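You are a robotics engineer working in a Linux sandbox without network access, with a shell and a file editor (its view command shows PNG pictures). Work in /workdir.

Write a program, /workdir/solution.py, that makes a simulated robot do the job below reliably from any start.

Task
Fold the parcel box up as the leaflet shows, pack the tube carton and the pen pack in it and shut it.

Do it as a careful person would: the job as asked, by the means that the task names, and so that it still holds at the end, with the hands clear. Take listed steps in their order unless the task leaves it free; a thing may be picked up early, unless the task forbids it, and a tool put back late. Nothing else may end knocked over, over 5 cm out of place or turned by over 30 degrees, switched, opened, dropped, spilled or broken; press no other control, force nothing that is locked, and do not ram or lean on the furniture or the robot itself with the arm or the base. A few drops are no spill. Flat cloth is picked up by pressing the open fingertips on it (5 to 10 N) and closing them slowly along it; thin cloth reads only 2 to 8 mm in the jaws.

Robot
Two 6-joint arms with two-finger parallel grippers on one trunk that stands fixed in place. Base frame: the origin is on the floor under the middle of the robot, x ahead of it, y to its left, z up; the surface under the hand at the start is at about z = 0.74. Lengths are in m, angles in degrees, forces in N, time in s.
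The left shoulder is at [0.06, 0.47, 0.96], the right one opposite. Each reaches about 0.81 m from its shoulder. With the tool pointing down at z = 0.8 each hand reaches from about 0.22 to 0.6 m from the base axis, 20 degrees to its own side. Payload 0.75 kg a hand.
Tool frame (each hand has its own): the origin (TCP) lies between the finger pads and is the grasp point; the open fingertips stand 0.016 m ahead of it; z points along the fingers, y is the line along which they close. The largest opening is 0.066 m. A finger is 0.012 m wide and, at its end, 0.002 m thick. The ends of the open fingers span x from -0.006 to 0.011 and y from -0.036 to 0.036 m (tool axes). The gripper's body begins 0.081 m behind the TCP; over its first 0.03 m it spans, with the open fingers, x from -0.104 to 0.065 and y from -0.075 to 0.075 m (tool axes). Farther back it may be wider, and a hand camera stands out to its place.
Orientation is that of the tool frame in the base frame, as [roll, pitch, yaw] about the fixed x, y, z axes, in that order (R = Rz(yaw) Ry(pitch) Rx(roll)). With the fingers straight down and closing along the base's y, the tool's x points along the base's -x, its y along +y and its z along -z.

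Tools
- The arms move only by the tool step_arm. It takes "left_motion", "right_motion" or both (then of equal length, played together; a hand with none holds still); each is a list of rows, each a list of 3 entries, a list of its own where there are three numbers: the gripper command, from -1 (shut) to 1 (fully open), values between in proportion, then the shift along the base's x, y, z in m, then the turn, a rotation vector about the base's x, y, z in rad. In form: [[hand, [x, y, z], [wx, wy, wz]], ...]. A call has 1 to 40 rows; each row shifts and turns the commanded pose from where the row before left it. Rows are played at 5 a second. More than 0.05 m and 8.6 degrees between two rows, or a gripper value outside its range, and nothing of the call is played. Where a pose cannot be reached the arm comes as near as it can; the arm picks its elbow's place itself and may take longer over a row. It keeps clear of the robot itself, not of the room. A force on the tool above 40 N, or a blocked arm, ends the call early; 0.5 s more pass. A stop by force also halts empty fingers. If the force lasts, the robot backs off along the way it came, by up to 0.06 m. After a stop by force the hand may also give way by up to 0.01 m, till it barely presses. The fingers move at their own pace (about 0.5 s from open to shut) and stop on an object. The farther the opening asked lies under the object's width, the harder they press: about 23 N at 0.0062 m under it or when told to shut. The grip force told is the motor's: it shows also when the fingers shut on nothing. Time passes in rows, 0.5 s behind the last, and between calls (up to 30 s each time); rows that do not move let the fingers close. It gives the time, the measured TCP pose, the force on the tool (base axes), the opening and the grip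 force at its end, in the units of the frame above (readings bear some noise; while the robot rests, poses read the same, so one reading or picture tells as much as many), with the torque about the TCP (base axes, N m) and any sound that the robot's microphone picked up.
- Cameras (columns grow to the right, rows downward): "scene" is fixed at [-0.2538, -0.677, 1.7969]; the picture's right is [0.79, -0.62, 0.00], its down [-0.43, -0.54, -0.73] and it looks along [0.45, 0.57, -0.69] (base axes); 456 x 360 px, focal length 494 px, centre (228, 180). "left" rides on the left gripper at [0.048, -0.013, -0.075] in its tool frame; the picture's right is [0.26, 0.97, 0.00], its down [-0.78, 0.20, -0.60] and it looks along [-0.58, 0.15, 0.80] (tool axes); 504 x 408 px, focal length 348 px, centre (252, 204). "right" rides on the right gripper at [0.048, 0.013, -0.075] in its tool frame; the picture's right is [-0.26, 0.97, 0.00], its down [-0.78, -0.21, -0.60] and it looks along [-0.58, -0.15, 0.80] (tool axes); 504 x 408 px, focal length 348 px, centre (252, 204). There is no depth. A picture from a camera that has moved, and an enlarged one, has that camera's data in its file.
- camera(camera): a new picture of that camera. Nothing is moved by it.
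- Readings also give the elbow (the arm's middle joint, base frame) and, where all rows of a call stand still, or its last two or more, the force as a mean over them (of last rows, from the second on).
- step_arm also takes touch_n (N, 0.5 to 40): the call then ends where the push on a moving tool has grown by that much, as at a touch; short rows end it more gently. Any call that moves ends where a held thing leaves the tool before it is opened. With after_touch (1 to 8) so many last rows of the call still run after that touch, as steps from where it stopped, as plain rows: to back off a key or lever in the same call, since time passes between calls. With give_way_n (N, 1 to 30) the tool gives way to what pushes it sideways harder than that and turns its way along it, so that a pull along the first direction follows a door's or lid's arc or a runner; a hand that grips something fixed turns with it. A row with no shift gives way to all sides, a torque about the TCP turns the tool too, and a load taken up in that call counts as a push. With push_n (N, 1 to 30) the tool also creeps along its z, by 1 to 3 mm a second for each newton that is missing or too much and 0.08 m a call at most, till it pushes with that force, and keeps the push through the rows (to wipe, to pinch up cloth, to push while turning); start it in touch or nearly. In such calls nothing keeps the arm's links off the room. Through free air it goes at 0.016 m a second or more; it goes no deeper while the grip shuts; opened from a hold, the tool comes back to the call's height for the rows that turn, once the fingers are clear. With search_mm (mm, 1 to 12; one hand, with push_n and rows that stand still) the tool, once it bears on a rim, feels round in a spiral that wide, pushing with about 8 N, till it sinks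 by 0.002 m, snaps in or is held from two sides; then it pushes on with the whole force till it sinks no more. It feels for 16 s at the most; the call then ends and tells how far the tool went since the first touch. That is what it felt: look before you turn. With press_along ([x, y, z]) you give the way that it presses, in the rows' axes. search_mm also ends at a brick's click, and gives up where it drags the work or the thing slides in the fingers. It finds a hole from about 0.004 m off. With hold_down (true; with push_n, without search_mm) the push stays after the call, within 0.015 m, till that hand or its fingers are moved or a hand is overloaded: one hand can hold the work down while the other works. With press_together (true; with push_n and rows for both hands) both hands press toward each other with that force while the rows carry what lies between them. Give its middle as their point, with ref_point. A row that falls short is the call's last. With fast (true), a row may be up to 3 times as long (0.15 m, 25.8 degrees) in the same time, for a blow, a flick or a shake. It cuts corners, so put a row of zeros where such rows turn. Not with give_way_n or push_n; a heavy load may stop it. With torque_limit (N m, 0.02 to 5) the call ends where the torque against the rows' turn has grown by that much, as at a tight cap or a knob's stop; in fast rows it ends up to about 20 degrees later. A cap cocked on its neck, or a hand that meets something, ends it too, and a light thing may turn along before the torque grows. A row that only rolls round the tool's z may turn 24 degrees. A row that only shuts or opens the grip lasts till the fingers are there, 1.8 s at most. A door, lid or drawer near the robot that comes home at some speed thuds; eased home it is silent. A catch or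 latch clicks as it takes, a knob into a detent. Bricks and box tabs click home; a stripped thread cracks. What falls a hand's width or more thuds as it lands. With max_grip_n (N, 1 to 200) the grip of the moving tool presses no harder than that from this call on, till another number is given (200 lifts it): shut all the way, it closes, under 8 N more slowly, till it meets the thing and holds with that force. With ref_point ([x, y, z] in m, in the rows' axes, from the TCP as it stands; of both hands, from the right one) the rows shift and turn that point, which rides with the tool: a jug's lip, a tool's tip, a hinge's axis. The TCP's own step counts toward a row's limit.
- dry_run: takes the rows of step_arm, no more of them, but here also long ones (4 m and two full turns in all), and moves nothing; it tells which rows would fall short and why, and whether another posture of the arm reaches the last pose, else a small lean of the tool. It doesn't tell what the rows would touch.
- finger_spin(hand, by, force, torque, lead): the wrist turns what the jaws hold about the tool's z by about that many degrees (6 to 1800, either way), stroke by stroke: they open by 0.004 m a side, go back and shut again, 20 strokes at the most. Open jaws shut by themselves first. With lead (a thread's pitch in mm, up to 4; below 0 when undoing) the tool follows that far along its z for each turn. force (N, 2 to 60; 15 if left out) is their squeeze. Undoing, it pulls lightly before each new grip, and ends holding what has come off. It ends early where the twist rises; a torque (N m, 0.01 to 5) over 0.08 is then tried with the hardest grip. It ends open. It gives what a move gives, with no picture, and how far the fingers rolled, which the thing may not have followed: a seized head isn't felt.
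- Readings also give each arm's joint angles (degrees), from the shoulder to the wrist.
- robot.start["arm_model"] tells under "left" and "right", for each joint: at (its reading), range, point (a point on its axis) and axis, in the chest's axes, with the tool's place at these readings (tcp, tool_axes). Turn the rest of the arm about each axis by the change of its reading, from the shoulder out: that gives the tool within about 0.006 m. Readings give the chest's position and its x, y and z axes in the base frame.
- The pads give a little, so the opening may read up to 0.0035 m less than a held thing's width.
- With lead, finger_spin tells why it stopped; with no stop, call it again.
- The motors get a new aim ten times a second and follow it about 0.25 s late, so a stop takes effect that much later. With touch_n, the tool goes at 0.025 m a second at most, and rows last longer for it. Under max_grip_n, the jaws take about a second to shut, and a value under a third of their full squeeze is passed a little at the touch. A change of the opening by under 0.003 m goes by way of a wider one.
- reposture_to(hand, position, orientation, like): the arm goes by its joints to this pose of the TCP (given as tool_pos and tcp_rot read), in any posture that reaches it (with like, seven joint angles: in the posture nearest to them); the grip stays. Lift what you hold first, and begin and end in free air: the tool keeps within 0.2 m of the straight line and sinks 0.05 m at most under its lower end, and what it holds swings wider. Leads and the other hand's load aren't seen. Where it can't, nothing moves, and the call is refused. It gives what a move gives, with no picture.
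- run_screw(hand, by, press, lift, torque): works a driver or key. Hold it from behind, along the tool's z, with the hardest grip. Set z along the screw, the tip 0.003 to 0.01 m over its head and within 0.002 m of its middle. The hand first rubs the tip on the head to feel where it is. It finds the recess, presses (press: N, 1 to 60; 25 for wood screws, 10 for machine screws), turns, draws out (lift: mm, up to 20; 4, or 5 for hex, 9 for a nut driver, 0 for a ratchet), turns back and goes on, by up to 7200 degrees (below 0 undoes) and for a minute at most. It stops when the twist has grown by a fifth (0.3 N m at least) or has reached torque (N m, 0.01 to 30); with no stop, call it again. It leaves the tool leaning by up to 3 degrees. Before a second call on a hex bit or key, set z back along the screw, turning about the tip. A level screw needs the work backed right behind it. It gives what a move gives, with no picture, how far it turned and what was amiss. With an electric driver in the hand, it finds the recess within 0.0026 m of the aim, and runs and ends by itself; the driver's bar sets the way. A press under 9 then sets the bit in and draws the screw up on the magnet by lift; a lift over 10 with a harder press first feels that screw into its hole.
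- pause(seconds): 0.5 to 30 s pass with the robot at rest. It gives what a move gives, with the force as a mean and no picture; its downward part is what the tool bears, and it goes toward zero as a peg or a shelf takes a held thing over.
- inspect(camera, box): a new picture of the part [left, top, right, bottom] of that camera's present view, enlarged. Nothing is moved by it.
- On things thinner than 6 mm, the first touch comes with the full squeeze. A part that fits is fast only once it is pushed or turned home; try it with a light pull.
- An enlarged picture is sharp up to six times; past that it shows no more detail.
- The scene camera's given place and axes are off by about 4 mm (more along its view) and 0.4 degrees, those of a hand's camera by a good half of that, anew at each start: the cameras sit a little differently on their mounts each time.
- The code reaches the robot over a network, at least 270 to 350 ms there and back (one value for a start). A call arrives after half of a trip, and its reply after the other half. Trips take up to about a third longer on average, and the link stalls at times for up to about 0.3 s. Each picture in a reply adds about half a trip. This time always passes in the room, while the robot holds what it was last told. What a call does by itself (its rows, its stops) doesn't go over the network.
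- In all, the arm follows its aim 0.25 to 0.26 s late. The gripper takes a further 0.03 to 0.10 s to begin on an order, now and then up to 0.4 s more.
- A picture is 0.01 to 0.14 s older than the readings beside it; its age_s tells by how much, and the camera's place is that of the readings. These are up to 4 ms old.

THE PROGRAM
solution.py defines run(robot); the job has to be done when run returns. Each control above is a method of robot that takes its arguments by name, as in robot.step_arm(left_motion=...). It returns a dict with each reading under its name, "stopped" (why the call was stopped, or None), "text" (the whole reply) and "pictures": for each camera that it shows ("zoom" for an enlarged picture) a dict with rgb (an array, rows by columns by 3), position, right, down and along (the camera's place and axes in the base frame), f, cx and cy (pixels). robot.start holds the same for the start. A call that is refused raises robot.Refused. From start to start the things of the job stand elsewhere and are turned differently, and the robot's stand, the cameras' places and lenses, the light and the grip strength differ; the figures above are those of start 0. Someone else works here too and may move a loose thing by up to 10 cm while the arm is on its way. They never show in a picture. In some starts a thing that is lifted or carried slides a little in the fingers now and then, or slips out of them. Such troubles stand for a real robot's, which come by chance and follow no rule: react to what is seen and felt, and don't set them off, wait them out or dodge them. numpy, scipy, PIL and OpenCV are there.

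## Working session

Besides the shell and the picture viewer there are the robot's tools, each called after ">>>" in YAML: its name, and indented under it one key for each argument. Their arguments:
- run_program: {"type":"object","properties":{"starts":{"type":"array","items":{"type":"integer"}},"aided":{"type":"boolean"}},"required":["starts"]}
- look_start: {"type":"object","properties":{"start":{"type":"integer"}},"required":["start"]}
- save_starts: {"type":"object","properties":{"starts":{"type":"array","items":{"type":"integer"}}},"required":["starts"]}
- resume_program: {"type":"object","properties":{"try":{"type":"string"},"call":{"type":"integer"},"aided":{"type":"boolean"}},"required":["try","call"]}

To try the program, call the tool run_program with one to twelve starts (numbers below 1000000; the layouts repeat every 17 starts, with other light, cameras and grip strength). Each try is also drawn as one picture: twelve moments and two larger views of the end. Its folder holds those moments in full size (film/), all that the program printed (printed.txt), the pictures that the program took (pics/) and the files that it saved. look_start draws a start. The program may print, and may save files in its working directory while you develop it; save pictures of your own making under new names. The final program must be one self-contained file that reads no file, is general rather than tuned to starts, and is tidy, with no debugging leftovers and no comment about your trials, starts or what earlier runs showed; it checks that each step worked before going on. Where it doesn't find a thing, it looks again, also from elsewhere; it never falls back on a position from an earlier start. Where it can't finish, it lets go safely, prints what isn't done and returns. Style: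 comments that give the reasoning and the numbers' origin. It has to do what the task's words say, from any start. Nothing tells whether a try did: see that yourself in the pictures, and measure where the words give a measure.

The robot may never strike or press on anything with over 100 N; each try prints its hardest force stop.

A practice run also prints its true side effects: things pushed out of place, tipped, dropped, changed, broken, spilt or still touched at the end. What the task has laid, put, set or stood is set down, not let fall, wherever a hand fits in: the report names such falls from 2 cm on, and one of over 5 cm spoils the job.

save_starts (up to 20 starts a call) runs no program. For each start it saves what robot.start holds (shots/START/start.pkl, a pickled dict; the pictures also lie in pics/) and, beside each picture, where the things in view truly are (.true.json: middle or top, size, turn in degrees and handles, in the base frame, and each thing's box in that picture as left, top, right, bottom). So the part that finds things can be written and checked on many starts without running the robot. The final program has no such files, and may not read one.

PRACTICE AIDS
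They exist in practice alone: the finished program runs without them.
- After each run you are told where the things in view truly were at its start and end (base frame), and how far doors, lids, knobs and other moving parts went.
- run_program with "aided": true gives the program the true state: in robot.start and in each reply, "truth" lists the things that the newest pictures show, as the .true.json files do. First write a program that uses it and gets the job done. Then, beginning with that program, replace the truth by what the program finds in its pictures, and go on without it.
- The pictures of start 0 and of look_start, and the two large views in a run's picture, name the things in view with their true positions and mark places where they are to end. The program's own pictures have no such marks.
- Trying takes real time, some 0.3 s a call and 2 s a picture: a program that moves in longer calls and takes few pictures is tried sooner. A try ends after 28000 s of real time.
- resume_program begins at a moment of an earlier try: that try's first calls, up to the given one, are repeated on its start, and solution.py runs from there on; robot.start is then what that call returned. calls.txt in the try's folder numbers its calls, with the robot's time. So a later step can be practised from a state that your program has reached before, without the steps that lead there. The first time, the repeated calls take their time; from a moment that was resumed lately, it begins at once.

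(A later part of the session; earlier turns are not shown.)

```bash
cd /workdir; cat src/fold.py
```

```text
# ---------------------------------------------------------------------------
# Folding
# ---------------------------------------------------------------------------
# A crease yields at about 0.25 N m and springs back to about 0.7 of the angle
# that it was folded to, less 15 degrees: to stand square, a panel has to go to
# 145 degrees or more. Creep under load adds some degrees. Points are given as
# (u, v, z) in the box's frame, in mm, and forces in N.

NO_PUSH = np.zeros(3)
HOLD_N = 18         # the table's friction (0.45) then holds the blank against 8 N
HOOK = 52           # where the crease under the front wall's top rests after 110 degrees
FLAP = 65           # where the lid's flap rests after 132 degrees
PARK = {"left": np.array([0.25, 0.50, 0.98]), "right": np.array([0.25, -0.45, 0.98])}
DOWN = tool_axes(-UP, np.array([-1.0, 0, 0]))
SHUT = [Way(opening=0, rows=1), Way(rows=3)]    # the jaws take three rows to get there


def opened(opening):
    return [Way(opening=opening, rows=1), Way(rows=2)]


class Folder:
    """The moves that fold the blank. One hand holds it down while the other works.

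    Each move notes in the box the angles that it should have left; a look has to confirm them.
    """

    def __init__(self, rig):
        self.rig, self.box = rig, None

    def hand(self, end):
        """The hand at the front wall's end (1) or at the lid's end (-1) of the blank."""
        return self.rig.arms["left" if end * self.box.flip > 0 else "right"]

    def park(self, *arms):
        self.rig.travel({arm: Way(PARK[arm.name], DOWN) for arm in arms or self.rig.arms.values()}, 0.2, within=1)

    def press(self, arm, u, v, force=HOLD_N):
        """From just above, set the shut fingertips on the card and bear down."""
        self.rig.move({arm: [Way(self.box.at(u, v, CARD + 5)), Way(push=-force * UP), Way(rows=2)]}, 0.004)

    def hold(self, holder, u, v, lean=-42, force=13):
        """Set the holding hand down at (u, v), leaning out of the other's way, or move it there."""
        box, rig = self.box, self.rig
        above = Way(box.at(u, v, 18), box.hand(0, lean), 0)
        if holder.push.any():
            rig.move({holder: [Way(push=NO_PUSH), Way(holder.aimed_tip() + 0.012 * UP), above]}, 0.015)
            rig.settle(holder, within=0.002)
        else:
            rig.travel({holder: above}, 0.08, within=0.002)
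        self.press(holder, u, v, force)

    def release(self, arm):
        """Stop bearing down and lift the fingertips clear."""
        self.rig.move({arm: [Way(push=NO_PUSH), Way(arm.aimed_tip() + 0.012 * UP)]}, 0.01)

    def grip(self, arm, what):
        """Shut the jaws on card, which reads 1.6 mm or more in them."""
        self.rig.move({arm: [Way(opening=0, push=NO_PUSH, rows=1), Way(rows=3)]})
        if arm.width < 0.001:
            raise Trouble(f"the {what} is not in the jaws")

    def drag(self, place):
        """Slide the open blank to a new place under the fingertips of both hands, or of the one that reaches it."""
        box, rig = self.box, self.rig
        spots = {arm: v for arm, v in ((self.hand(1), 35), (self.hand(-1), -215)) if arm.reaches(box.at(0, v, 0), DOWN)}
        if not spots:
            raise Trouble("the blank is out of reach")
        rig.travel({arm: Way(box.at(0, v, 16), DOWN, 0) for arm, v in spots.items()}, 0.08, within=0.003)
        rig.move({arm: [Way(box.at(0, v, CARD + 3)), Way(push=-8 * UP), Way(rows=2)]
                  for arm, v in spots.items()}, 0.004)
        self.tell("on", *spots)
        rows = math.ceil(max(np.linalg.norm(Box(*place).at(0, v, 0) - box.at(0, v, 0)) for v in spots.values()) / 0.008)
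        places = np.linspace(box.place, place, rows + 1)
        for done in range(0, rows, 3):
            plans = {}
            for arm, v in spots.items():
                # An arm that stretches out sags and digs in, so the load is set anew every 24 mm.
                load = np.clip(0.6 * (12.5 - arm.force[2]) - arm.push[2], 0, 9)
                path = np.array([Box(*each).at(0, v, CARD + 3) for each in places[done:done + 4]])
                plans[arm] = [Way(point, push=3.5 * step / max(np.linalg.norm(step), 0.001) - load * UP, rows=1)
                              for point, step in zip(path[1:], np.diff(path, axis=0))]
            rig.move(plans)
            self.tell("dragged", *spots)
        rig.move({arm: [Way(push=NO_PUSH, rows=3), Way(arm.aimed_tip() + 0.02 * UP, rows=2)] for arm in spots})
        box.place = place

    # The side walls. Card that lies flat gives no edge to get under, and a side
    # wall's crease is too stiff to be lifted by friction on its edge. An ear's
    # crease is a quarter as long: the ear is lifted first and serves as a handle.

    def grip_ear(self, s):
        """Prise up the front ear on the far (1) or the near (-1) side by its cut end, and grip it once it stands."""
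        box, rig = self.box, self.rig
        arm, holder = self.hand(1), self.hand(-1)
        ear, out, spot = SIDE_NAME[s] + " front ear", box.along(0, 1, 0), (46 if s > 0 else -58, -25)

        def at(angle, radius=58):
            return box.arc(ear, angle, radius, 109 * s) + 0.0017 * UP

        rig.travel({arm: Way(at(0, 68) + 0.01 * UP, box.hand(0, 10), 0.045, finger=out),
                    holder: Way(box.at(*spot, 16), box.hand(0, -42), 0)}, 0.08)
        self.press(holder, *spot)
        if box.angle[ear] < 15:
            # The finger bears on the table, so that it cannot miss the edge, and then
            # on the edge with 14 N, of which friction (0.4) gives enough to lift it.
            rig.move({arm: [Way(at(0, 63), finger=out), Way(push=-6 * UP)]}, 0.003)
            rig.move({arm: [Way(push=-5 * out - 6 * UP), Way(at(0), finger=out),
                            Way(push=-14 * out - 6 * UP, rows=3), Way(push=-14 * out, rows=3)],
                      holder: [Way(rows=3), Way(push=7 * out - HOLD_N * UP, rows=4)]}, 0.003)
            rig.move({arm: [Way(at(angle), finger=out,
                                push=force * box.normal(ear, angle + 90) + 2.5 * box.normal(ear, angle))
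                            for angle, force in ((14, 14), (28, 13), (40, 11), (50, 8))]}, 0.002)
            self.tell("prised", arm, holder)
            rig.move({arm: [Way(at(50, 66), finger=out, push=NO_PUSH), Way(box.at(109 * s, 146, 30), finger=out)],
                      holder: Way(push=-HOLD_N * UP, rows=4)}, 0.008)
        # The ear now rests at about 25 degrees: come in under it and stand it up between the jaws.
        box.angle[ear] = 88
        rig.move({arm: [Way(box.at(109 * s, 146, 7), finger=out, rows=3), Way(box.at(109 * s, 130, 9), finger=out)]
                       + [Way(at(angle) - 0.018 * UP, finger=out, push=-2 * out) for angle in (40, 55)]
                       + [Way(box.on(ear, 109 * s, 119), box.hand(0, 0))]}, 0.005)
        self.grip(arm, ear)
        self.tell("gripped", arm)

    def pull_side(self, s):
        """Tip a side wall up by its gripped ear, so that it keeps a bend. The ear cannot turn in the pads."""
        box, rig = self.box, self.rig
        arm, holder = self.hand(1), self.hand(-1)
        side, ear = SIDE_NAME[s] + " side", SIDE_NAME[s] + " front ear"

        def at(angle, force):
            box.angle[side] = angle
            return Way(box.on(ear, 109 * s, 119), box.hand(-0.8 * angle * s, 0),
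                       push=force * box.normal(side, angle + 30))

        # Far out on the table the wrist does not bend all the way.
        rig.move({arm: [way for way in (at(angle, 4) for angle in (15, 30, 45, 52, 60)) if arm.can_take(way)],
                  holder: Way(push=box.along(2 * s, 0, -HOLD_N), rows=4)}, 0.004)
        self.tell("pulled", arm, holder)
        rig.move({arm: [at(30, 0), *opened(0.045), Way(box.at(80 * s, 85, 75))],
                  holder: Way(push=-HOLD_N * UP, rows=4)}, 0.008)
        box.angle[side], box.angle[ear] = 25, 48

    def fold_side(self, s):
        box, rig = self.box, self.rig
        arm, holder = self.hand(1), self.hand(-1)
        side, out = SIDE_NAME[s] + " side", box.along(s, 0, 0)
        if box.angle[side] < 15:
            self.grip_ear(s)
            self.pull_side(s)
        self.hold(holder, -30 * s, 0, force=HOLD_N)
        beside = Way(box.at(144 * s, 60, 8), box.hand(8 * s, 0, (0, -s)), 0.06, finger=out)
        rig.travel({arm: beside}, 0.075, within=0.002)
        rig.move({arm: [Way(box.arc(side, angle, 45, 60) - 0.012 * UP, finger=out, push=-force * out)
                        for angle, force in ((25, 2), (45, 5), (60, 7), (75, 7))]}, 0.005)
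        self.tell("75", arm)

        # The bent ear would meet the base and block the wall at square. So the hand
        # rolls about the outer finger, and the inner one sweeps the ear straight again.
        def rolled(angle):
            return Way(box.at(s * (93 + 10 * sin(angle)), 66, 31), box.hand(0, 0, (-sin(angle), -s * cos(angle))),
                       0.045, -8 * out, finger=box.along(s * cos(angle), -sin(angle), 0))

        rig.move({arm: rolled(0)}, 0.003)
        rig.move({arm: [rolled(angle) for angle in (15, 30, 45, 60, 75, 92)] + [Way(rows=2)]}, 0.003)
        self.tell("straight", arm)
        rig.move({arm: [rolled(angle) for angle in range(60, -1, -15)]}, 0.006)

        # At 147 degrees the ears lie on the front and back walls: the side goes no farther.
        def over(angle, force, lift=0.0, opening=None):
            return Way(box.arc(side, angle, 33, 62) + (0.0017 + lift) * UP, opening=opening, finger=out,
                       push=force * box.normal(side, angle))

        rig.move({arm: [over(angle, 7, opening=0.025) for angle in np.linspace(90, 147, 7)] + [Way(rows=2)]}, 0.004)
        self.tell("over", arm)
        rig.insist({arm: box.normal(side, 147)}, 11, within=0.0015)
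        rig.pause(8)
        self.tell(f"insisted {arm.push}", arm, holder)
        rig.move({arm: [over(angle, 0) for angle in np.linspace(147, 70, 7)] + [over(70, 0, 0.04)]}, 0.01)
        self.release(holder)
        box.angle[side], box.angle[SIDE_NAME[s] + " front ear"] = 87, -5

    def fold_ears(self, end, ears):
        """Grip each of `ears` at the front (1) or the back (-1), turn it far in and let it spring back."""
        box, rig = self.box, self.rig
        arm, holder = self.hand(end), self.hand(-end)
        spot = (0, -50 * end)
        # The front ears are to rest at 82 degrees, well under the front wall's hook. The back ears
        # have to rest at 87 or more, or the rising back wall wedges itself under their tips.
        most, dwell, rest = (143, 3, 83) if end > 0 else (150, 10, 88)
        for ear in ears:
            s = 1 if ear.startswith("far") else -1
            start = box.angle[ear] if box.angle[ear] > 15 else -10

            def at(angle, opening=None, force=0.0):
                R = box.hand(0, 6 * end, (-sin(angle), s * end * cos(angle)))
                return Way(box.arc(ear, angle, 39, 115 * s, -CARD / 2), R, opening, force * box.normal(ear, angle))

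            plans = {arm: at(start, 0.05)}
            if not holder.push.any():
                plans[holder] = Way(box.at(*spot, 16), box.hand(0, -40 * end), 0)
            rig.travel(plans, 0.07, within=0.002)
            if holder in plans:
                self.press(holder, *spot)
            self.grip(arm, ear)
            rig.move({arm: [at(angle, force=2) for angle in np.linspace(start + 10, most, 12)] + [Way(rows=2)]}, 0.008)
            rig.pause(dwell)
            self.tell(ear, arm)
            box.angle[ear] = rest
            rig.move({arm: [at(angle) for angle in np.linspace(130, rest + 2, 4)] + opened(0.03)
                           + [Way(at(rest + 2).point + 0.045 * UP)]}, 0.014)
        self.release(holder)

    # The front wall. Its top and the inner wall are first creased into a hook on
    # the table; rolled on an upright wall they would push the ears over.

    def curl_front(self):
        box, rig = self.box, self.rig
        arm, holder = self.hand(1), self.hand(-1)
        out = box.along(0, 1, 0)

        def at(roll, radius=36, u=0):
            return box.arc("top", roll, radius, u, np.interp(roll, [0, 90, 180], [1, 4, 7]))

        if box.angle["top"] < 25:
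            # The blank is lifted by its near wall, so that a finger fits under the inner wall.
            # A leaning finger that touched the table would dig in: it stays 8 mm above it.
            wall = box.arc("near side", box.angle["near side"], 22, 0, -CARD / 2)
            rig.travel({holder: Way(wall, box.hand(0, -15, (0, -1)), 0.05),
                        arm: Way(box.at(-35, 195, 10), box.hand(0, 54), WIDEST, finger=out)}, 0.08)
            self.grip(holder, "near side")
            rig.move({holder: Way(wall + 0.036 * UP)}, 0.008)
            rig.move({arm: [Way(box.at(-35, 195, 8), finger=out), Way(box.at(-35, 157, 8), finger=out)]}, 0.008)
            rig.move({holder: [Way(wall + 0.006 * UP), *opened(0.04), Way(rows=1), Way(wall + 0.04 * UP)]}, 0.008)
            self.tell("down", holder, arm)
            self.hold(holder, 0, 113)
            rig.move({arm: [Way(at(roll, 36, -35), finger=out, push=8 * box.normal("top", roll))
                            for roll in range(15, 76, 15)]}, 0.004)
            self.tell("roll 75", arm, holder)
            rig.move({arm: [Way(at(30, 36, -35), finger=out, push=NO_PUSH), Way(at(20, 85, -35), finger=out),
                            Way(at(15, 70), box.hand(0, 42), 0)]}, 0.012)
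            rig.settle(arm, within=0.002)
        else:
            rig.travel({arm: Way(at(15, 70), box.hand(0, 42), 0)}, 0.08, within=0.002)
            self.hold(holder, 0, 113)
        over = [Way(at(roll), push=8 * box.normal("top", roll)) for roll in np.linspace(40, 110, 6)]
        rig.move({arm: [Way(at(15)), *over, Way(rows=3)]}, 0.005)
        self.tell("roll 110", arm, holder)
        rig.move({arm: [Way(at(roll), push=NO_PUSH) for roll in (80, 45)] + [Way(box.at(0, 185, 28))]}, 0.01)
        self.release(holder)
        box.angle["top"] = HOOK

    def lift_hook(self):
        """Grip the hook and raise it, so that the front wall keeps a bend and a finger fits under it."""
        box, rig = self.box, self.rig
        arm = self.hand(1)

        def at(front, radius, opening=None):
            box.angle["front"] = front
            lean = max(90 - HOOK - front, 0)
            return Way(box.arc("top", 90 - lean - front, radius, 0, -CARD / 2), box.hand(0, lean), opening)

        rig.travel({arm: at(0, 65, 0.032)}, 0.09)
        rig.move({arm: at(0, 24)}, 0.006)
        self.grip(arm, "inner wall")
        rig.move({arm: [at(front, 24) for front in (10, 20, 30, 40, 48, 56)]}, 0.006)
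        self.tell("hook up", arm)
        rig.move({arm: [at(40, 24), at(24, 24), *opened(0.032), Way(rows=1), at(24, 70)]}, 0.01)
        box.angle["front"] = 18

    def lock_front(self):
        """Roll the front wall over the ears between two fingers, and push its tabs into their slots."""
< truncated lines 273-324 >
..., 0.004), Way(opening=0, push=NO_PUSH, rows=1), Way(rows=5)]}, 0.003)
        self.tell("pinched", arm)
        if arm.width > 0.012:
            # Rocking the hand lets the inner finger's friction lift the wall off the base.
            rig.move({arm: [Way(R=box.hand(0, lean), rows=5) for lean in (12, -3, 12, 2)]})
            self.tell("rocked", arm)
        if arm.width > 0.012:
            raise Trouble("the inner wall is stuck")
        box.angle.update(front=90, top=85, inner=95)
        # The tabs stay above their slots till the pinching fingers draw the inner wall down, with
        # about 25 N. A slight lean toward that wall puts more of the force on it.
        start, clicks, force = arm.aimed_tip(), rig.clicks, 4
        while rig.clicks == clicks and np.linalg.norm(arm.force) < 31 and force < 24:
            force += 3 if arm.force[2] < 24 else 1.2
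            lower = Way(start - 0.0007 * force * UP, box.hand(0, max(4 - force / 2, -3)), push=-force * UP)
            rig.move({arm: [lower, Way(rows=2)]}, 0.002)
            self.tell("drawn", arm)
        rig.move({arm: [Way(start, box.hand(0, 0), push=NO_PUSH, rows=2), Way(rows=2),
                        *opened(0.03), Way(box.at(0, 78, 70))]}, 0.01)
        self.tell("let go", arm)

    def seat_tabs(self, force):
        """Press on the inner wall's top edge over each tab, which drives it fully home."""
        box, rig = self.box, self.rig
        arm = self.hand(1)
        # The fingertips lie across the edge, at v = 74, and reach from 2 mm behind their origin to 8 mm ahead of it.
        for u in -50, 50:
            rig.travel({arm: Way(box.at(u, 71, 58), box.hand(0, 0, (0, 1)), 0)}, 0.058)
            self.tell("over tab", arm)
            rig.move({arm: [Way(box.at(u, 71, 51)), Way(push=-force * UP), Way(rows=3)]}, 0.004)
            self.tell("seated", arm)
            self.release(arm)
            self.tell("off tab", arm)
        box.angle.update(top=90, inner=90)

    def grip_front(self):
        """Take the locked front wall in the jaws, as a handle for the whole box."""
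        box, arm = self.box, self.hand(1)
        self.rig.travel({arm: Way(box.at(0, 78, 24), box.hand(0, 0), 0.04)}, 0.09, within=0.002)
        self.grip(arm, "front wall")

    def slide(self, place):
        """Slide the box to a new place by its front wall."""
        box = self.box
        self.grip_front()
        box.place = place
        self.rig.move({self.hand(1): [Way(box.at(0, 78, 24), box.hand(0, 0)), Way(rows=2),
                                      *opened(0.04), Way(box.at(0, 78, 75))]}, 0.012)

    # The back wall and the lid. The back ears keep the wall from being folded past square,
    # so it springs back to 38 degrees and stands only once the lid is shut.

    def steady(self):
        """Grip the near wall at its front end and bear down, with the hand leaning out of the lid's way."""
        box, rig, holder = self.box, self.rig, self.hand(1)
        rig.travel({holder: Way(box.at(-91.3, 27, 35), box.hand(0, 49, (0, 1)), 0.04)}, 0.09, within=0.002)
        self.grip(holder, "near side")
        rig.move({holder: [Way(push=-10 * UP), Way(rows=2)]})

    def unsteady(self):
        self.rig.move({self.hand(1): [Way(push=NO_PUSH), *opened(0.025), Way(self.box.at(-91.3, 120, 100))]}, 0.015)

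    def raise_back(self):
        """Lift the lid till the back wall stands square, and let it down to where the wall springs back."""
        box, rig = self.box, self.rig
        arm, holder, out = self.hand(-1), self.hand(1), box.along(0, -1, 0)
        # The flap has to stay between the open fingers, and reaches farther while it is flat.
        height, radius = (9, 150) if box.angle["flap"] < 30 else (35, 128)
        rig.travel({arm: Way(box.at(0, -335, height), box.hand(0, -54), WIDEST, finger=out)}, 0.1, within=0.002)
        under = Way(box.at(0, -293, 9), finger=out)
        if box.angle["back"] + box.angle["lid"] < 4:
            # Tilted by 6 degrees, the box lifts the flap's end off the table.
            self.grip_front()
            rig.move({holder: [Way(box.at(0, 81, 25), box.hand(0, 6), rows=4), Way(rows=2)]})
            rig.move({arm: under}, 0.008)
            rig.move({holder: [Way(box.at(0, 78, 24), box.hand(0, 0), rows=3), *opened(0.04)]})
        self.steady()
        rig.move({arm: [under, Way(box.at(0, -132 - radius, 10), finger=out)]}, 0.01)

        def at(back, lid, gap=0):
            box.angle.update(back=back, lid=lid)
            return Way(box.arc("lid", lid, radius, 0, gap), finger=out)

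        rig.move({arm: [at(15, 8), at(30, 20), *(at(back, 25) for back in (45, 60, 75, 90)), Way(rows=3)]}, 0.012)
        self.tell("back up", arm, holder)
        rig.move({arm: [at(75, 15), at(55, 10), at(38, 8, 15),
                        Way(at(38, 8, 15).point + 0.06 * out + 0.045 * UP, finger=out)]}, 0.015)
        self.unsteady()

    def lay_back(self):
        """Press the lid down again, for the table has to back it while its wings and flap are folded.

        It then hovers, so that a finger fits under them.
        """
        box, rig = self.box, self.rig
        arm, holder = self.hand(-1), self.hand(1)
        raised = np.array([box.angle["back"], box.angle["lid"]])

        def at(part, gap):
            box.angle["back"], box.angle["lid"] = part * raised
            return Way(box.on("lid", 0, -170, CARD + gap), box.hand(0, 5), 0)

        rig.travel({arm: at(1, 20), holder: Way(box.at(0, 15, 18), box.hand(0, 25), 0)}, 0.21, within=0.003)
        self.press(holder, 0, 15, 13)
        self.tell("above", arm, holder)
        rig.move({arm: [at(part, 2) for part in (1, 0.7, 0.4, 0.15)]}, 0.006)
        self.press(arm, 0, -170, 14)
        self.tell("laid", arm, holder)
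        rig.pause(5)
        rig.move({arm: [Way(push=NO_PUSH), Way(box.at(0, -170, 60))]}, 0.008)
        self.tell("up again", arm, holder)
        self.release(holder)
        box.angle.update(back=6, lid=4)

    def pin_lid(self, u, v_outside, v_under, spot):
        """Lay a finger under the hovering lid's rim and press the lid flat. Gives the box as it then lies."""
        box, rig = self.box, self.rig
        arm, holder, out = self.hand(-1), self.hand(1), box.along(0, -1, 0)
        rig.travel({arm: Way(box.at(u, v_outside, 9), box.hand(0, -54), WIDEST, finger=out),
                    holder: Way(box.on("lid", *spot, 15), box.hand(0, 25), 0)}, 0.1, within=0.002)
        rig.move({arm: Way(box.at(u, v_under, 9), finger=out)}, 0.01)
        self.press(holder, *spot, 20)
        self.tell("flat", holder, arm)
        flat = box.copy()
        flat.angle.update(back=0, lid=0)
        return flat

    def unpin_lid(self, spot):
        self.rig.move({self.hand(1): [Way(push=NO_PUSH), Way(self.box.on("lid", *spot, 18))]}, 0.01)

    def fold_wing(self, s):
        """Fold a wing to about 165 degrees: it then rests just past square and enters the box unguided."""
        rig, arm, holder = self.rig, self.hand(-1), self.hand(1)
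        wing, spot = SIDE_NAME[s] + " wing", (35 * s, -202)
        # The finger has to lie well under the wing, whose edge would else slip off it and jam against its
        # flank. That flank is 11 mm from the finger's middle on the far side, but only 6 mm on the near side.
        box = self.pin_lid(120.5 * s + 2.5, -290, -246, spot)
        rear, inward = box.along(0, -1, 0), box.along(-s, 0, 0)
        anchor = holder.tip() - box.at(0, 0, 0)

        def at(angle, force, gap=2):
            # The finger's flank, 8 mm beside its middle, bears on the wing's rear corner.
            point = box.arc(wing, angle, np.interp(angle, [45, 100], [30, 24]), -243, gap + 8 * sin(angle))
            # As the hand rises, its upper finger closes in, away from the holder.
            opening = min(arm.opening, np.interp(angle, [45, 105], [WIDEST, 0.042]))
            return Way(point, opening=opening, push=force * box.normal(wing, angle), finger=rear)

        def bear(u, v):
            # In some postures the holder's load would creep up to the 40 N at which the robot stops.
            load = -holder.push[2] - 0.7 * max(holder.force[2] - 25, 0)
            return Way(push=box.along(u, v, -load), rows=3)

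        def fold(angles, force):
            # The arms are soft sideways: the holder pushes back, and tells how far the box has slid all the same.
            rig.move({arm: [at(angle, force) for angle in angles] + [Way(rows=2)], holder: bear(6 * s, -3)}, 0.004)
            self.tell(f"{angles[-1]}", holder, arm)
            if np.linalg.norm(arm.force) > 28:      # a free wing takes 15 N at most
                raise Trouble(f"the {wing} has caught on the finger")
            box.place[:2] = (holder.tip() - anchor)[:2]
            rig.move({arm: [at(angles[-1], force), Way(rows=2)], holder: bear(6 * s, -3)}, 0.004)
            rig.insist({arm: inward}, 14, within=0.003)
            self.tell(f"  insisted {box.local(arm.aimed_tip())} {arm.push}", holder, arm)

        # The lower of the open fingers lifts the wing; the shut fingers, which clear the holder, fold it over.
        fold((45, 65, 85, 105), 9)
        rig.move({arm: [at(70, 0, 6), Way(box.at(131 * s, -243, 20), box.hand(0, -45), finger=rear),
                        Way(opening=0, finger=rear, rows=4), Way(box.at(131 * s, -243, 9), finger=rear),
                        Way(rows=1)]}, 0.008)
        self.tell("shut", holder, arm)
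        fold((55, 70, 90, 115), 8)
        # The arm yields more on the near side and falls short there, for which a farther aim and creep make up.
        fold((135, 151 if s > 0 else 156), 7)
        if s < 0:
            rig.pause(4)
        rig.move({arm: [at(angle, 0, 4) for angle in (135, 110, 85)]
                       + [Way(box.at(110 * s, -270, 50)), Way(box.at(110 * s, -315, 70))],
                  holder: bear(0, 0)}, 0.01)
        self.box.place = box.place
        self.unpin_lid(spot)
        self.box.angle[wing] = 95

    def fold_flap(self):
        """Fold the flap so that it rests short of square: its spring against the front wall keeps the lid shut."""
        rig, arm = self.rig, self.hand(-1)
        box = self.pin_lid(0, -335, -302, (0, -205))
        out = box.along(0, -1, 0)

        def at(angle, radius, gap, force, R=None):
            return Way(box.arc("flap", angle, radius, 0, gap), R, push=force * box.normal("flap", angle), finger=out)

        rig.move({arm: [at(angle, 23, 0, 7) for angle in (45, 65, 85)] + [Way(rows=2)]}, 0.003)
        self.tell("85", arm)
        rig.move({arm: [at(60, 25, 6, 0), at(30, 45, 6, 0), at(30, 50, 6, 0, box.hand(0, -45)),
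                        Way(opening=0, finger=out, rows=4), Way(rows=2)]}, 0.008)
        rig.move({arm: [at(40, 25, 3, 0)] + [at(angle, 23, 2, 7) for angle in (60, 80, 100, 132)]}, 0.004)
        self.tell("over", arm)
        rig.move({arm: [at(angle, 26, 4, 0) for angle in (110, 85, 60)]
                       + [Way(box.at(0, -305, 50)), Way(box.at(0, -315, 70))]}, 0.01)
        self.unpin_lid((0, -205))
        self.box.angle["flap"] = FLAP

    def swing_lid(self):
        """Push the lid from behind till its flap hangs just over the front wall."""
        box, rig, arm = self.box, self.rig, self.hand(-1)
        back0, lid0 = box.angle["back"], box.angle["lid"]
        self.steady()

        def at(back, lid, lean=45, gap=0):
            box.angle.update(back=max(back, back0), lid=max(lid, lid0))
            return Way(box.arc("lid", box.angle["lid"], 100, 0, gap), box.hand(0, -lean), 0)

        near = at(0, 0, 72, 15)
        rig.travel({arm: Way(near.point - 0.09 * near.R[:, 2], near.R, 0)}, 0.1, within=0.003)
        rig.move({arm: [near, at(48, 16, 72), at(62, 20, 65), at(76, 22, 58),
                        at(90, 26, 50), at(90, 38), at(90, 49)]}, 0.008)
        self.tell("49", arm, self.hand(1))
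        # From here on the push on the lid holds the box down, and the steadying hand is in the flap's way.
        self.unsteady()
        rig.move({arm: [at(90, 55), at(90, 64)]}, 0.005)

    def shut(self):
        """Bring the lid over, tuck its flap in behind the front wall and press it home."""
        box, rig = self.box, self.rig
        arm, tucker = self.hand(-1), self.hand(1)
        out, above = box.along(0, 1, 0), box.at(0, -20, 110)
        if box.covered:
            # The flap's edge has caught on the front wall.
            taken = np.clip(box.angle["back"] + box.angle["lid"] - 88, 71, 78)
            rig.travel({arm: Way(above, box.hand(0, -45), 0)}, 0.15, within=0.003)
        else:
            taken = 71
            self.swing_lid()

        def claw(lid, flap, gap=0.0, force=None):
            """The inner finger on the lid, the outer one on the flap."""
            box.angle.update(back=88, lid=lid)
            return Way(box.arc("flap", flap, 25, 0, gap), box.hand(0, 25), 0.038,
                       None if force is None else force * box.normal("flap", 100), finger=out)

        rig.travel({tucker: claw(54, FLAP, 4)}, 0.15, within=0.003)
        rig.move({tucker: [claw(taken, FLAP, 2), Way(rows=2)]}, 0.006)
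        rig.settle(tucker)
        self.tell("taken", arm, tucker)
        # The other hand is now free to back the box, which the push on the flap would slide away.
        rig.move({arm: [Way(above), Way(box.at(0, -105, 75)), Way(box.at(0, -98, 38))]}, 0.015)
        rig.settle(arm)
        rig.move({arm: [Way(box.at(0, -83, 38)), Way(rows=2)]}, 0.004)
        rig.move({tucker: [claw(taken - 1, 85, 0, 2), claw(taken, 105, 0, 3), Way(rows=2)],
                  arm: Way(push=3 * out, rows=5)}, 0.003)
        rig.insist({arm: out, tucker: -out}, 8, within=0.0015)
        self.tell("flap in", arm, tucker)
        # At 80 degrees the flap's edge is only a few mm down behind the wall. So the hand first
        # rolls about its outer finger, just above the wall, and the inner one lowers the lid to 6
        # degrees from shut. Then the outer finger lets the flap go and rises clear of the wall.
        rolled = Way(box.at(0, 75, 55), box.hand(0, 6), 0.046, finger=out, rows=8)
        rig.move({tucker: [claw(80, 105), rolled, Way(rows=2)]}, 0.003)
        self.tell("rolled", arm, tucker)
        eased = Way(tucker.aimed_tip(-out), box.hand(0, -9), 0.062, NO_PUSH, finger=-out, rows=6)
        rig.move({tucker: [eased, Way(rows=2)], arm: Way(push=NO_PUSH, rows=4)})
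        self.tell("eased", arm, tucker)
        # The level lid's top is at z = 48.8; it comes back up by about 2 degrees, which is 4 mm here.
        rig.move({tucker: [Way(box.at(0, 31, 45), finger=-out), Way(rows=2)]}, 0.003)
        rig.insist({tucker: -UP}, 14)
        rig.pause(8)
        self.tell("home", arm, tucker)
        rig.move({tucker: [Way(push=NO_PUSH), Way(box.at(0, 31, 90), finger=-out)],
                  arm: [Way(rows=5), Way(box.at(0, -120, 50))]}, 0.008)
        self.tell("back off", arm, tucker)
        box.angle.update(back=88, lid=92, flap=87)
```

```bash
cd /workdir; cat src/sight.py; cat runs/076_start2057/notes.txt | head -60; cat runs/076_start2057/printed.txt | head -40; ls runs/076_start2057/pics | wc -l; cat dev/o1.py
```

```text
# ---------------------------------------------------------------------------
# Seeing
# ---------------------------------------------------------------------------

CARD_TINT = 0.22    # (red - blue) / (red + blue) of the card; the table has 0
CARD_HUE = 0.6      # (green - blue) / (red - blue) of the card; yellow has 0.8, red 0
TABLE_COLOUR, CARD_COLOUR = np.float32([0.9, 0.9, 0.9]), np.float32([0.82, 0.68, 0.49])
BRUSH = np.ones((7, 7), np.uint8)


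def sample(image, pixels):
    """The image's values at the pixels; nan outside it."""
    pixels = np.asarray(pixels, np.float32)
    values = cv2.remap(image, pixels.reshape(-1, pixels.shape[-2], 2), None, cv2.INTER_LINEAR, borderValue=math.nan)
    return values.reshape(pixels.shape[:-1] + image.shape[2:])


def camera_axes(picture):
    return Rotation.from_matrix(np.stack([picture[k] for k in ("right", "down", "along")], 1)).as_matrix()


def table_grey(views):
    """The table's colour in a camera's pictures: the commonest tint there that is nearly grey."""
    spots = grid(np.arange(0.3, 0.55, 0.005), np.arange(-0.5, 0.5, 0.005), [TABLE])
    rgb = np.vstack([sample(view.rgb * view.arm.grey * view.open[..., None], view.project(spots)) for view in views])
    rgb = rgb[rgb.min(1) > 0]
    tint = np.log(rgb[:, 0] / rgb[:, 2])
    counts, bounds = np.histogram(tint, 25, (-0.25, 0.25))
    grey = np.median(rgb[np.abs(tint - bounds[counts.argmax()] - 0.01) < 0.03], 0)
    return grey / grey.mean()


def grid(xs, ys, zs):
    return np.stack(np.meshgrid(xs, ys, zs), -1).reshape(-1, 3)


class View:
    """A picture of a hand camera: where it was taken, what is card in it and what the hands hide."""

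    def __init__(self, arm, picture, edge):
        self.arm, self.q, self.picture = arm, arm.q.copy(), picture
        self.read_p, self.read_R = np.array(picture["position"]), camera_axes(picture)
        self.f, self.centre = picture["f"], np.array([picture["cx"], picture["cy"]]) - 0.5
        self.develop(edge)

    def develop(self, edge):
        rgb = cv2.GaussianBlur((self.picture["rgb"] / self.arm.grey).astype(np.float32), (0, 0), 0.7)
        # The exposure changes; table and card are about equally light and fill most of a picture.
        self.rgb = rgb / np.float32(np.percentile(rgb.mean(2), 75))
        red, green, blue = cv2.split(self.rgb)
        self.light = (red + green + blue) / 3
        self.tint = (red - blue) / np.maximum(red + blue, 1.1) / CARD_TINT
        # The hands are black: under half as light as the table, and not tinted like shaded card.
        dark = ((self.light < 0.5) & (self.tint < 0.35)).astype(np.uint8)
        hidden = cv2.dilate(cv2.morphologyEx(dark, cv2.MORPH_OPEN, BRUSH), BRUSH)
        self.open = np.where(hidden, np.nan, 1).astype(np.float32)
        card = (np.abs(self.tint - 1.3) < 0.9) & (np.abs(green - blue - CARD_HUE * (red - blue)) < 0.17 * (red - blue))
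        self.vote = np.where(hidden, 0, 2 * card - 1).astype(np.float32)    # card 1, hidden 0, anything else -1
        self.tint *= self.open
        # Cut edges are dark and standing panels shaded: that shows them against the card behind them.
        contrast = cv2.morphologyEx(self.light, cv2.MORPH_GRADIENT, np.ones((5, 5), np.uint8))
        self.contrast = np.clip(contrast / 0.3, 0, 1) * self.open
        # The floor may have the card's colour: beyond the table's edge, that counts for nothing.
        p, R = self.pose()
        rows, columns = np.indices(card.shape)
        rays = np.dstack([(np.dstack([columns, rows]) - self.centre) / self.f, np.ones(card.shape)]) @ R.T
        self.vote[card & ((edge - p[0]) * -rays[..., 2] > (p[2] - TABLE) * rays[..., 0])] = 0

    def pose(self, errors=None):
        """The camera's true position and axes, given the arm's six joint offsets and six mounting errors."""
        errors = np.r_[self.arm.offsets, self.arm.mount] if errors is None else errors
        p0, R0 = forward(self.arm.name, self.q)
        p1, R1 = forward(self.arm.name, self.q + errors[:6])
        R = R1 @ R0.T @ self.read_R
        return p1 + R1 @ R0.T @ (self.read_p - p0) + R @ errors[6:9], R @ turn(errors[9:])

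    def project(self, points, pose=None):
        p, R = pose or self.pose()
        ahead = (points - p) @ R
        return self.centre + self.f * ahead[..., :2] / np.maximum(ahead[..., 2:], 0.005)

    def outline(self, faces, pose):
        """Which pixels a body made of these polygons covers."""
        mask = np.zeros(self.light.shape, np.uint8)
        for face in faces:
            cv2.fillPoly(mask, [np.clip(self.project(face, pose) * 8, -4e4, 4e4).round().astype(np.int32)], 1, shift=3)
        return mask.astype(np.float32)


class Slab:
    """A flat prism: a panel of the box, or a pack. Lengths in mm."""

    def __init__(self, outline, heights, spacing=5.0):
        self.corners = np.array([np.c_[outline, np.zeros(len(outline)) + z] for z in heights])
        sides = np.roll(self.corners, -1, 1) - self.corners
        lengths = np.linalg.norm(sides[0], axis=1)
        # Samples along the edges of both faces, each a pair of points 1 mm apart.
        samples = []
        for i, length in enumerate(lengths):
            count = int(length / spacing + 0.2)
            samples += [self.corners[:, i, None] + sides[:, i, None] * ((k + 0.5) / count + np.c_[[0, 1]] / length)
                        for k in range(count)]
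        self.edges = np.stack(samples, 1)
        self.cut = np.zeros(len(samples), bool)     # which of them lie on a cut edge rather than a crease

    def depth_of(self, points):
        """How far points lie inside the outline."""
        outline = self.corners[0, :, :2].astype(np.float32)
        return np.array([cv2.pointPolygonTest(outline, (float(u), float(v)), True) for u, v in points[:, :2]])


SLABS = {name: Slab(panel[3], (0, CARD)) for name, panel in PANELS.items()}
for _slab in SLABS.values():
    _slab.cut = np.all([other.depth_of(_slab.edges[0, :, 0]) < -0.3
                        for other in SLABS.values() if other is not _slab], 0)


class Body:
    """Slabs placed in the base frame, given as (slab, R, t): a slab's point X is at R X + t."""

    def __init__(self, parts):
        self.parts = parts
        # Indexed by the face (lower or upper), the sample, and its two points.
        self.edges = np.concatenate([slab.edges @ R.T + t for slab, R, t in parts], 1)
        self.cut = np.concatenate([slab.cut for slab, _, _ in parts])

    @classmethod
    def of(cls, box, panels=PANELS):
        origin, axes = box.at(0, 0, 0), box.axes / 1000
        return cls([(SLABS[name], axes @ R, origin + axes @ t) for name in panels for R, t in [box.frame(name)]])

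    def faces(self):
        for slab, R, t in self.parts:
            low, high = slab.corners @ R.T + t
            yield from [low, high] + [np.array([low[i - 1], low[i], high[i], high[i - 1]]) for i in range(len(low))]


def find_edges(view, pose, body, feature, reach):
    """Match the samples on a body's outline to where `feature` falls from 1 to 0 in the picture.

    Gives the samples' indices, their outward normals in the picture and where
    along these the edge lies (nan where none was found), in pixels.
    """
    pixels = view.project(body.edges, pose)
    at, way = pixels[:, :, 0], pixels[:, :, 1] - pixels[:, :, 0]
    normal = way[..., ::-1] * [1, -1] / (np.linalg.norm(way, axis=-1, keepdims=True) + 1e-9)
    mask = view.outline(body.faces(), pose)
    left, right = sample(mask, at + 1.5 * normal), sample(mask, at - 1.5 * normal)
    normal *= np.sign(right - left)[..., None]
    clear = np.isfinite(sample(feature, at + 3 * normal) + sample(feature, at - 3 * normal))
    outer = (np.abs(left - right) > 0.9) & clear & (sample(mask, at + 5 * normal) == 0)
    index = np.flatnonzero(outer.any(0))
    face = outer[:, index].argmax(0)
    normal = normal[face, index]
    # Where a dark cut edge is in sight, the card's colour ends halfway across it.
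    lower, upper = body.edges[:, index, 0]
    which = np.array([face, np.where(body.cut[index], ((pose[0] - upper) * (upper - lower)).sum(1) > 0, face)]), index
    if not len(index):
        return which, normal, np.zeros(0)
    at = at[which].mean(0)
    steps = np.arange(-reach - 2, reach + 2.1, 0.5)
    line = at[:, None] + normal[:, None] * steps[:, None]
    values = np.clip(sample(feature, line), -0.2, 1.2)
    fall = np.nan_to_num(values[:, :-6] - values[:, 6:])
    best = (np.minimum(fall, 0.6) + 0.2 * fall) * np.exp(-0.7 * (steps[3:-3] / reach) ** 2)
    rows, best = np.arange(len(index))[:, None], best.argmax(1)[:, None]
    near = np.clip(best + np.arange(-4, 5), 0, fall.shape[1] - 1)
    weights = np.maximum(fall[rows, near], 0) ** 3 + 1e-9
    found = (weights * steps[3:-3][near]).sum(1) / weights.sum(1)
    return which, normal, np.where(fall[rows, best][:, 0] > 0.35, (at * normal).sum(1) + found, np.nan)


class Fit:
    """Moves a model till its outline lies on the edges in the pictures.

    `model(x)` gives a Body and the camera pose for each view; x starts at zero
    and is held there by its standard deviations `spread`.
    """

    def __init__(self, views, features, model, spread, reaches=(24, 24, 16, 10, 6, 4, 3)):
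        self.x, prior = np.zeros(len(spread)), np.diag(1 / np.square(spread))
        for reach in reaches:
            body, poses = model(self.x)
            matches = [find_edges(view, pose, body, feature, reach)
                       for view, pose, feature in zip(views, poses, features)]

            def misses(x):
                body, poses = model(x)
                points = body.edges[:, :, 0]
                return np.concatenate([(view.project(points[which].mean(0), pose) * normal).sum(1) - found
                                       for view, pose, (which, normal, found) in zip(views, poses, matches)])

            miss, start = misses(self.x), self.x
            slope = np.stack([misses(self.x + step) - miss for step in np.diag(spread) * 1e-3], 1) / spread * 1e3
            slope, first, scale = slope[~np.isnan(miss)], miss[~np.isnan(miss)], max(reach / 4, 0.8)
            for _ in range(8):
                left = first + slope @ (self.x - start)
                # Neighbouring samples err alike, so each counts as a ninth.
                weight = 1 / (1 + (left / scale) ** 2) ** 2 / (3 * scale) ** 2
                self.information = slope.T @ (slope * weight[:, None])
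                self.x = self.x - np.linalg.solve(self.information + prior, slope.T @ (weight * left) + prior @ self.x)
        self.doubt = np.sqrt(np.diag(np.linalg.inv(self.information + prior)))
        self.matched = int((np.abs(left) < 1.5).sum())
        self.share = self.matched / max(len(miss), 1)


def search(views, box, places):
    """Of the given (x, y, heading), those where the box covers card and has bare table round it, best first."""
    body, origin, axes = Body.of(box), box.at(0, 0, 0), box.axes
    spots = grid(np.arange(-120, 121, 24), np.arange(-300, 181, 24), [CARD / 2])
    inside = (np.vstack([spots[slab.depth_of(spots) > 0] @ R.T + t for slab, R, t in body.parts]) - origin) @ axes
    shadow = np.zeros((200, 200), np.uint8)       # the footprint, at 5 mm a pixel
    for face in body.faces():
        cv2.fillPoly(shadow, [(((face - origin) @ axes)[:, :2] * 200 + 100).astype(np.int32)], 1)
    rim = max(cv2.findContours(cv2.dilate(shadow, BRUSH), cv2.RETR_EXTERNAL, cv2.CHAIN_APPROX_NONE)[0], key=len)[::4, 0]
    points = np.vstack([inside, np.c_[(rim - 100) / 200, np.zeros(len(rim))]]).astype(np.float32)
    weights = np.r_[np.full(len(inside), 1 / len(inside)), np.full(len(rim), -1 / len(rim))]
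    maps = [cv2.blur(view.vote, (9, 9)) for view in views]
    scores = np.zeros(len(places))
    for heading in np.unique(places[:, 2]):
        rows = places[:, 2] == heading
        there = points @ Box(0, 0, heading).axes.T + np.c_[places[rows, :2], np.full(rows.sum(), TABLE)][:, None]
        for view, image in zip(views, maps):
            scores[rows] += np.nan_to_num(sample(image, view.project(there))) @ weights
    return places[np.argsort(-scores)]


def from_above(view, xs, ys, height):
    """The picture laid on a level plane `height` above the table: rows along x, columns along y."""
    spots = np.stack(np.meshgrid(xs, ys, [TABLE + height], indexing="ij"), -1)[:, :, 0]
    pixels = view.project(spots)
    return sample(view.rgb, pixels), sample(view.open, pixels)


def lines_across(views, xs, ys):
    """For each x, how strongly the colour changes there all along y: high at the table's edge."""
    changes = []
    for view in views:
        rgb = from_above(view, xs, ys, 0)[0]
        changes.append(np.abs(np.roll(rgb, 2, 0) - np.roll(rgb, -2, 0)).sum(2))
    changes = np.hstack(changes)
    changes[[0, 1, -2, -1]] = np.nan
    return np.array([np.median(row[np.isfinite(row)]) if np.isfinite(row).sum() > 40 else 0 for row in changes])


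class Pack:
    """A thing to be packed: its size in mm, its print, and where it was seen last.

    The print is a list of rectangles (x0, x1, y0, y1) with their colour relative to the table's.
    """

    def __init__(self, name, size, colour, patches):
        self.name, self.size = name, np.array(size) / 1000
        self.patches = [((-size[0] / 2, size[0] / 2, -size[1] / 2, size[1] / 2), colour)] + patches
        self.centre, self.yaw = None, None

    def corners(self):
        return grid([-0.5, 0.5], [-0.5, 0.5], [0]) * self.size @ rot_z(self.yaw).T + np.r_[self.centre, TABLE]

    def painted(self, yaw, step, ground=TABLE_COLOUR):
        """The pack from above on a plain ground, at `step` metres a pixel, and a mask that is 10 mm wider."""
        half = round((np.linalg.norm(self.size[:2]) / 2 + 0.01) / step)
        across = np.arange(-half, half + 1) * step * 1000
        x = across[:, None] * math.cos(yaw) + across * math.sin(yaw)
        y = across * math.cos(yaw) - across[:, None] * math.sin(yaw)
        image = np.full(x.shape + (3,), ground, np.float32)
        for (x0, x1, y0, y1), colour in self.patches:
            depth = np.minimum(np.minimum(x - x0, x1 - x), np.minimum(y - y0, y1 - y))
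            image += np.clip(depth / max(step * 1000, 1.5) + 0.5, 0, 1)[..., None] * (colour - image)
        return image, np.float32((np.abs(x) < 500 * self.size[0] + 10) & (np.abs(y) < 500 * self.size[1] + 10))

    def match(self, views, centre, reach, yaws, step, in_box):
        """The best match of the print within `reach` (x, y) of `centre`: its score up to 1, place and yaw."""
        floor, ground = (CARD / 1000, CARD_COLOUR) if in_box else (0, TABLE_COLOUR)
        rim = len(self.painted(0, step)[0]) // 2
        xs, ys = (middle + step * np.arange(-n - rim, n + rim + 1)
                  for middle, n in zip(centre, (np.array(reach) / step).astype(int)))
        layers = [from_above(view, xs, ys, floor + self.size[2]) for view in views]
        seen = sum(np.nan_to_num(clear) for _, clear in layers)
        total = sum(np.nan_to_num(rgb * clear[..., None]) for rgb, clear in layers)
        image = (total + 0.01 * ground) / (seen[..., None] + 0.01)      # what no picture shows counts as ground
        # Shadows and glare change the lightness, so the hues count twice as much.
        weigh = np.float32(np.eye(3) - 1 / 6)
        # A faint grain keeps blank parts from matching anything.
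        image = np.float32(image @ weigh + 0.02 * (np.indices(seen.shape).sum(0) % 2)[..., None])
        best = (-1, centre, 0)
        for yaw in yaws:
            template, mask = self.painted(yaw, step, ground)
            scores = cv2.matchTemplate(image, template @ weigh, cv2.TM_CCOEFF_NORMED, mask=mask)
            i, j = np.unravel_index(scores.argmax(), scores.shape)
            best = max(best, (scores[i, j], np.array([xs[i + rim], ys[j + rim]]), yaw), key=lambda each: each[0])
        return best

    def find(self, views, centre, reach, in_box=False):
        """Look for the pack in the pictures, and note where it lies if it is there."""
        _, centre, yaw = self.match(views, centre, reach, np.radians(np.arange(0, 360, 8)), 0.003, in_box)
        score, centre, yaw = self.match(views, centre, (0.008, 0.008), yaw + np.radians(range(-8, 9)), 0.0008, in_box)
        self.score = score  # dev
        found = score > 0.46        # between what other things score (0.4) and a pack under glare (0.5)
        if found:
            self.centre, self.yaw = centre, yaw
        return found


def packs():
    """The tube carton and the pen pack, with their prints as the cameras show them."""
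    yellow, red, blue = (1.3, 1.2, 0.2), (1.2, 0.3, 0.28), (0.3, 0.38, 1.05)
    return [Pack("tube carton", (85, 55, 19), (1.3, 1.3, 1.3),
                 [((-35.5, -13.5, -22, -8), yellow), ((-11, 11, -22, -8), red), ((13.5, 35.5, -22, -8), blue)]),
            Pack("pen pack", (142, 40, 18), red,
                 [((17, 64, 6.5, 13), (0.3, 0.25, 0.25)), ((17, 64, -3.2, 3.2), yellow),
                  ((17, 64, -13, -6.5), (0.55, 0.6, 1.2)), ((-62, -7, 0, 8), (1.25, 0.75, 0.7)),
                  ((-62, 5, -12, -8), (1.22, 0.55, 0.5))])]
calibration 13 [0.7 0.8 0.6 0.6 1.4 1.1 0.7 1.5 0.8 0.8 0.9 0.7 1.6] [array([-1.3, -0.2,  0.3,  4.5,  2.2,  0.1]), array([ 0.4,  0.2, -0.5,  0.2,  1.9,  1.2])]
37 glance pen pack 0.81 [1.4 0.2] true [0.402, -0.307, 0.749] -64.0 err [-6.   1.8]
42 glance pen pack 0.68 [0. 3.] true [0.402, -0.307, 0.749] -64.0 err [-6.   4.8]
46 picked pen pack  @0.346,0.224,-264 r [  -7.4 -532.9    4.7] F[0.1 0.6 7. ] w38.2
50 carried pen pack False  @0.346,0.224,-264 r [ -19.6 -615.2    5.5] F[-1.6  0.1  2.1] w38.2
53 glance pen pack 0.81 [ 0.8 -0.8] true [0.396, -0.393, 0.749] 180.0 err [-3.   3.3]
== 57 t=132 finding the things:  @0.346,0.224,96 moved [-0.6 -0.2  0. ] err [-9.7  4.3  0. ] sh 0.98 {}
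60 on  @0.346,0.224,-264 l [-9.7 39.2  2.7] F[ 0.8 -1.1  9.9] w0.1 r [  -7.9 -207.4    2.5] F[-0.   0.9 11.9] w0.0
61 dragged  @0.353,0.206,-265 l [-10.6  38.2   2.9] F[-4.1  7.6 18.5] w0.1 r [  -8.3 -211.7    2.8] F[2.8 7.8 8.2] w0.0
62 dragged  @0.361,0.185,-266 l [-9.2 36.2  3.2] F[-1.8  2.6  5.9] w0.1 r [  -7.2 -213.8    2.8] F[2.8 6.4 8.9] w0.0
63 dragged  @0.370,0.167,-266 l [-8.  34.7  3. ] F[-4.1  6.9 16.2] w0.1 r [ -10.4 -216.7    2.8] F[1.4 6.9 8.3] w0.0
64 dragged  @0.380,0.145,-267 l [-7.6 33.5  3.2] F[-3.6  7.8 14.8] w0.1 r [ -10.  -219.1    3. ] F[2.1 5.8 7.1] w0.0
65 dragged  @0.389,0.124,-268 l [-7.5 31.7  3.5] F[-3.2  6.6 13.1] w0.1 r [  -9.1 -220.8    2.9] F[1.4 5.4 6.8] w0.0
66 dragged  @0.399,0.104,-269 l [-7.8 29.9  3.4] F[-4.2  6.7 13.2] w0.1 r [  -8.6 -222.7    3. ] F[2.4 4.6 7. ] w0.0
67 dragged  @0.407,0.083,-270 l [-6.8 28.9  3.6] F[-4.1  6.6 12. ] w0.1 r [  -8.  -224.3    3.2] F[1.3 5.  5.1] w0.0
68 dragged  @0.413,0.069,90 l [-6.8 28.2  3.7] F[-3.8  7.4 14.2] w0.1 r [ -11.1 -224.8    3.2] F[3.2 4.3 5.2] w0.0
== 73 t=163 finding the things:  @0.413,0.069,90 moved [-1.6 12.5 -0.3] err [-9.6  3.5 -0.3] sh 0.69 {}
== 77 t=170 finding the things:  @0.413,0.069,90 moved [-1.7 12.8 -0.1] err [-9.7  3.8 -0.1] sh 0.71 {}
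== 80 t=175 finding the things:  @0.413,0.069,90 moved [-1.3 13.2 -0.1] err [-9.3  4.2 -0.1] sh 0.74 {}
83 on  @0.413,0.069,90 l [-11.   37.6   3.3] F[ 0.  -0.6 12.4] w0.0 r [  -7.9 -209.1    3.1] F[-1.6 -1.7 11.9] w0.0
84 dragged  @0.413,0.058,90 l [-10.9  37.7   3.8] F[-1.9  6.6 12.7] w0.0 r [  -9.4 -212.5    3.2] F[2.3 6.6 6.1] w0.0
== 89 t=195 finding the things:  @0.413,0.058,90 moved [-1.5  1.8 -0.4] err [-9.5  3.8 -0.4] sh 0.69 {}
== 93 t=202 finding the things:  @0.413,0.058,90 moved [-1.6  2.1 -0.3] err [-9.6  4.1 -0.3] sh 0.68 {}
== 96 t=207 finding the things:  @0.413,0.058,90 moved [-1.2  2.4 -0.2] err [-9.2  4.4 -0.2] sh 0.62 {}
Traceback (most recent call last):
  File "solution.py", line 2001, in run
    J.stage=name; step()
                  ~~~~^^
  File "solution.py", line 1845, in prepare
    self.box, _ = self.eyes.start_up()
                  ~~~~~~~~~~~~~~~~~~^^
  File "solution.py", line 942, in start_up
    box, views = self.overview()
                 ~~~~~~~~~~~~~^^
  File "solution.py", line 936, in overview
    raise Trouble("the flat blank is not in sight")
<run_path>.Trouble: the flat blank is not in sight

END  @0.413,0.058,90
FAILED in finding the things: the flat blank is not in sight | END  @0.413,0.058,90
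94
"""overlay of a look: python3 o1.py RUN START n,n,..  (n = call number of the look's last picture)"""
from rp import *
G=load(['core','box','sight','calib','fold','job','dev']); Box=G['Box']
run,k=int(sys.argv[1]),int(sys.argv[2]); L=getlog(run,k); rig=mkrig(G,k%17); ims=[];lab=[]
for n in map(int,sys.argv[3].split(',')):
    i=next(i for i,e in enumerate(L) if e.get('n')==n); lk=L[i+1]; assert lk['call']=='look'
    for nm,c in lk['cal'].items(): rig.arms[nm].offsets,rig.arms[nm].mount,rig.arms[nm].grey=c
    rig.edge=lk['edge']; b=Box(*lk['fit'][0]); b.angle=lk['fit'][1]
    for e in L[i-1:i+1]:
        v=view_of(G,rig,e); ims.append(overlay(G,v,G['Body'].of(b))); lab.append(e['n'])
        if len(sys.argv)>4: ims.append(np.uint8(np.clip(np.nan_to_num(v.tint,nan=-1)*100+100,0,255))[...,None].repeat(3,2)); lab.append('tint')
mont(ims,'/workdir/m.png',2 if len(ims)<5 else 4,1.5 if len(ims)<5 else 0.9,lab)
```

```bash
cd /workdir/dev; python3 o1.py 76 2057 57,73,77,96 t
```

```text
(no output)
```

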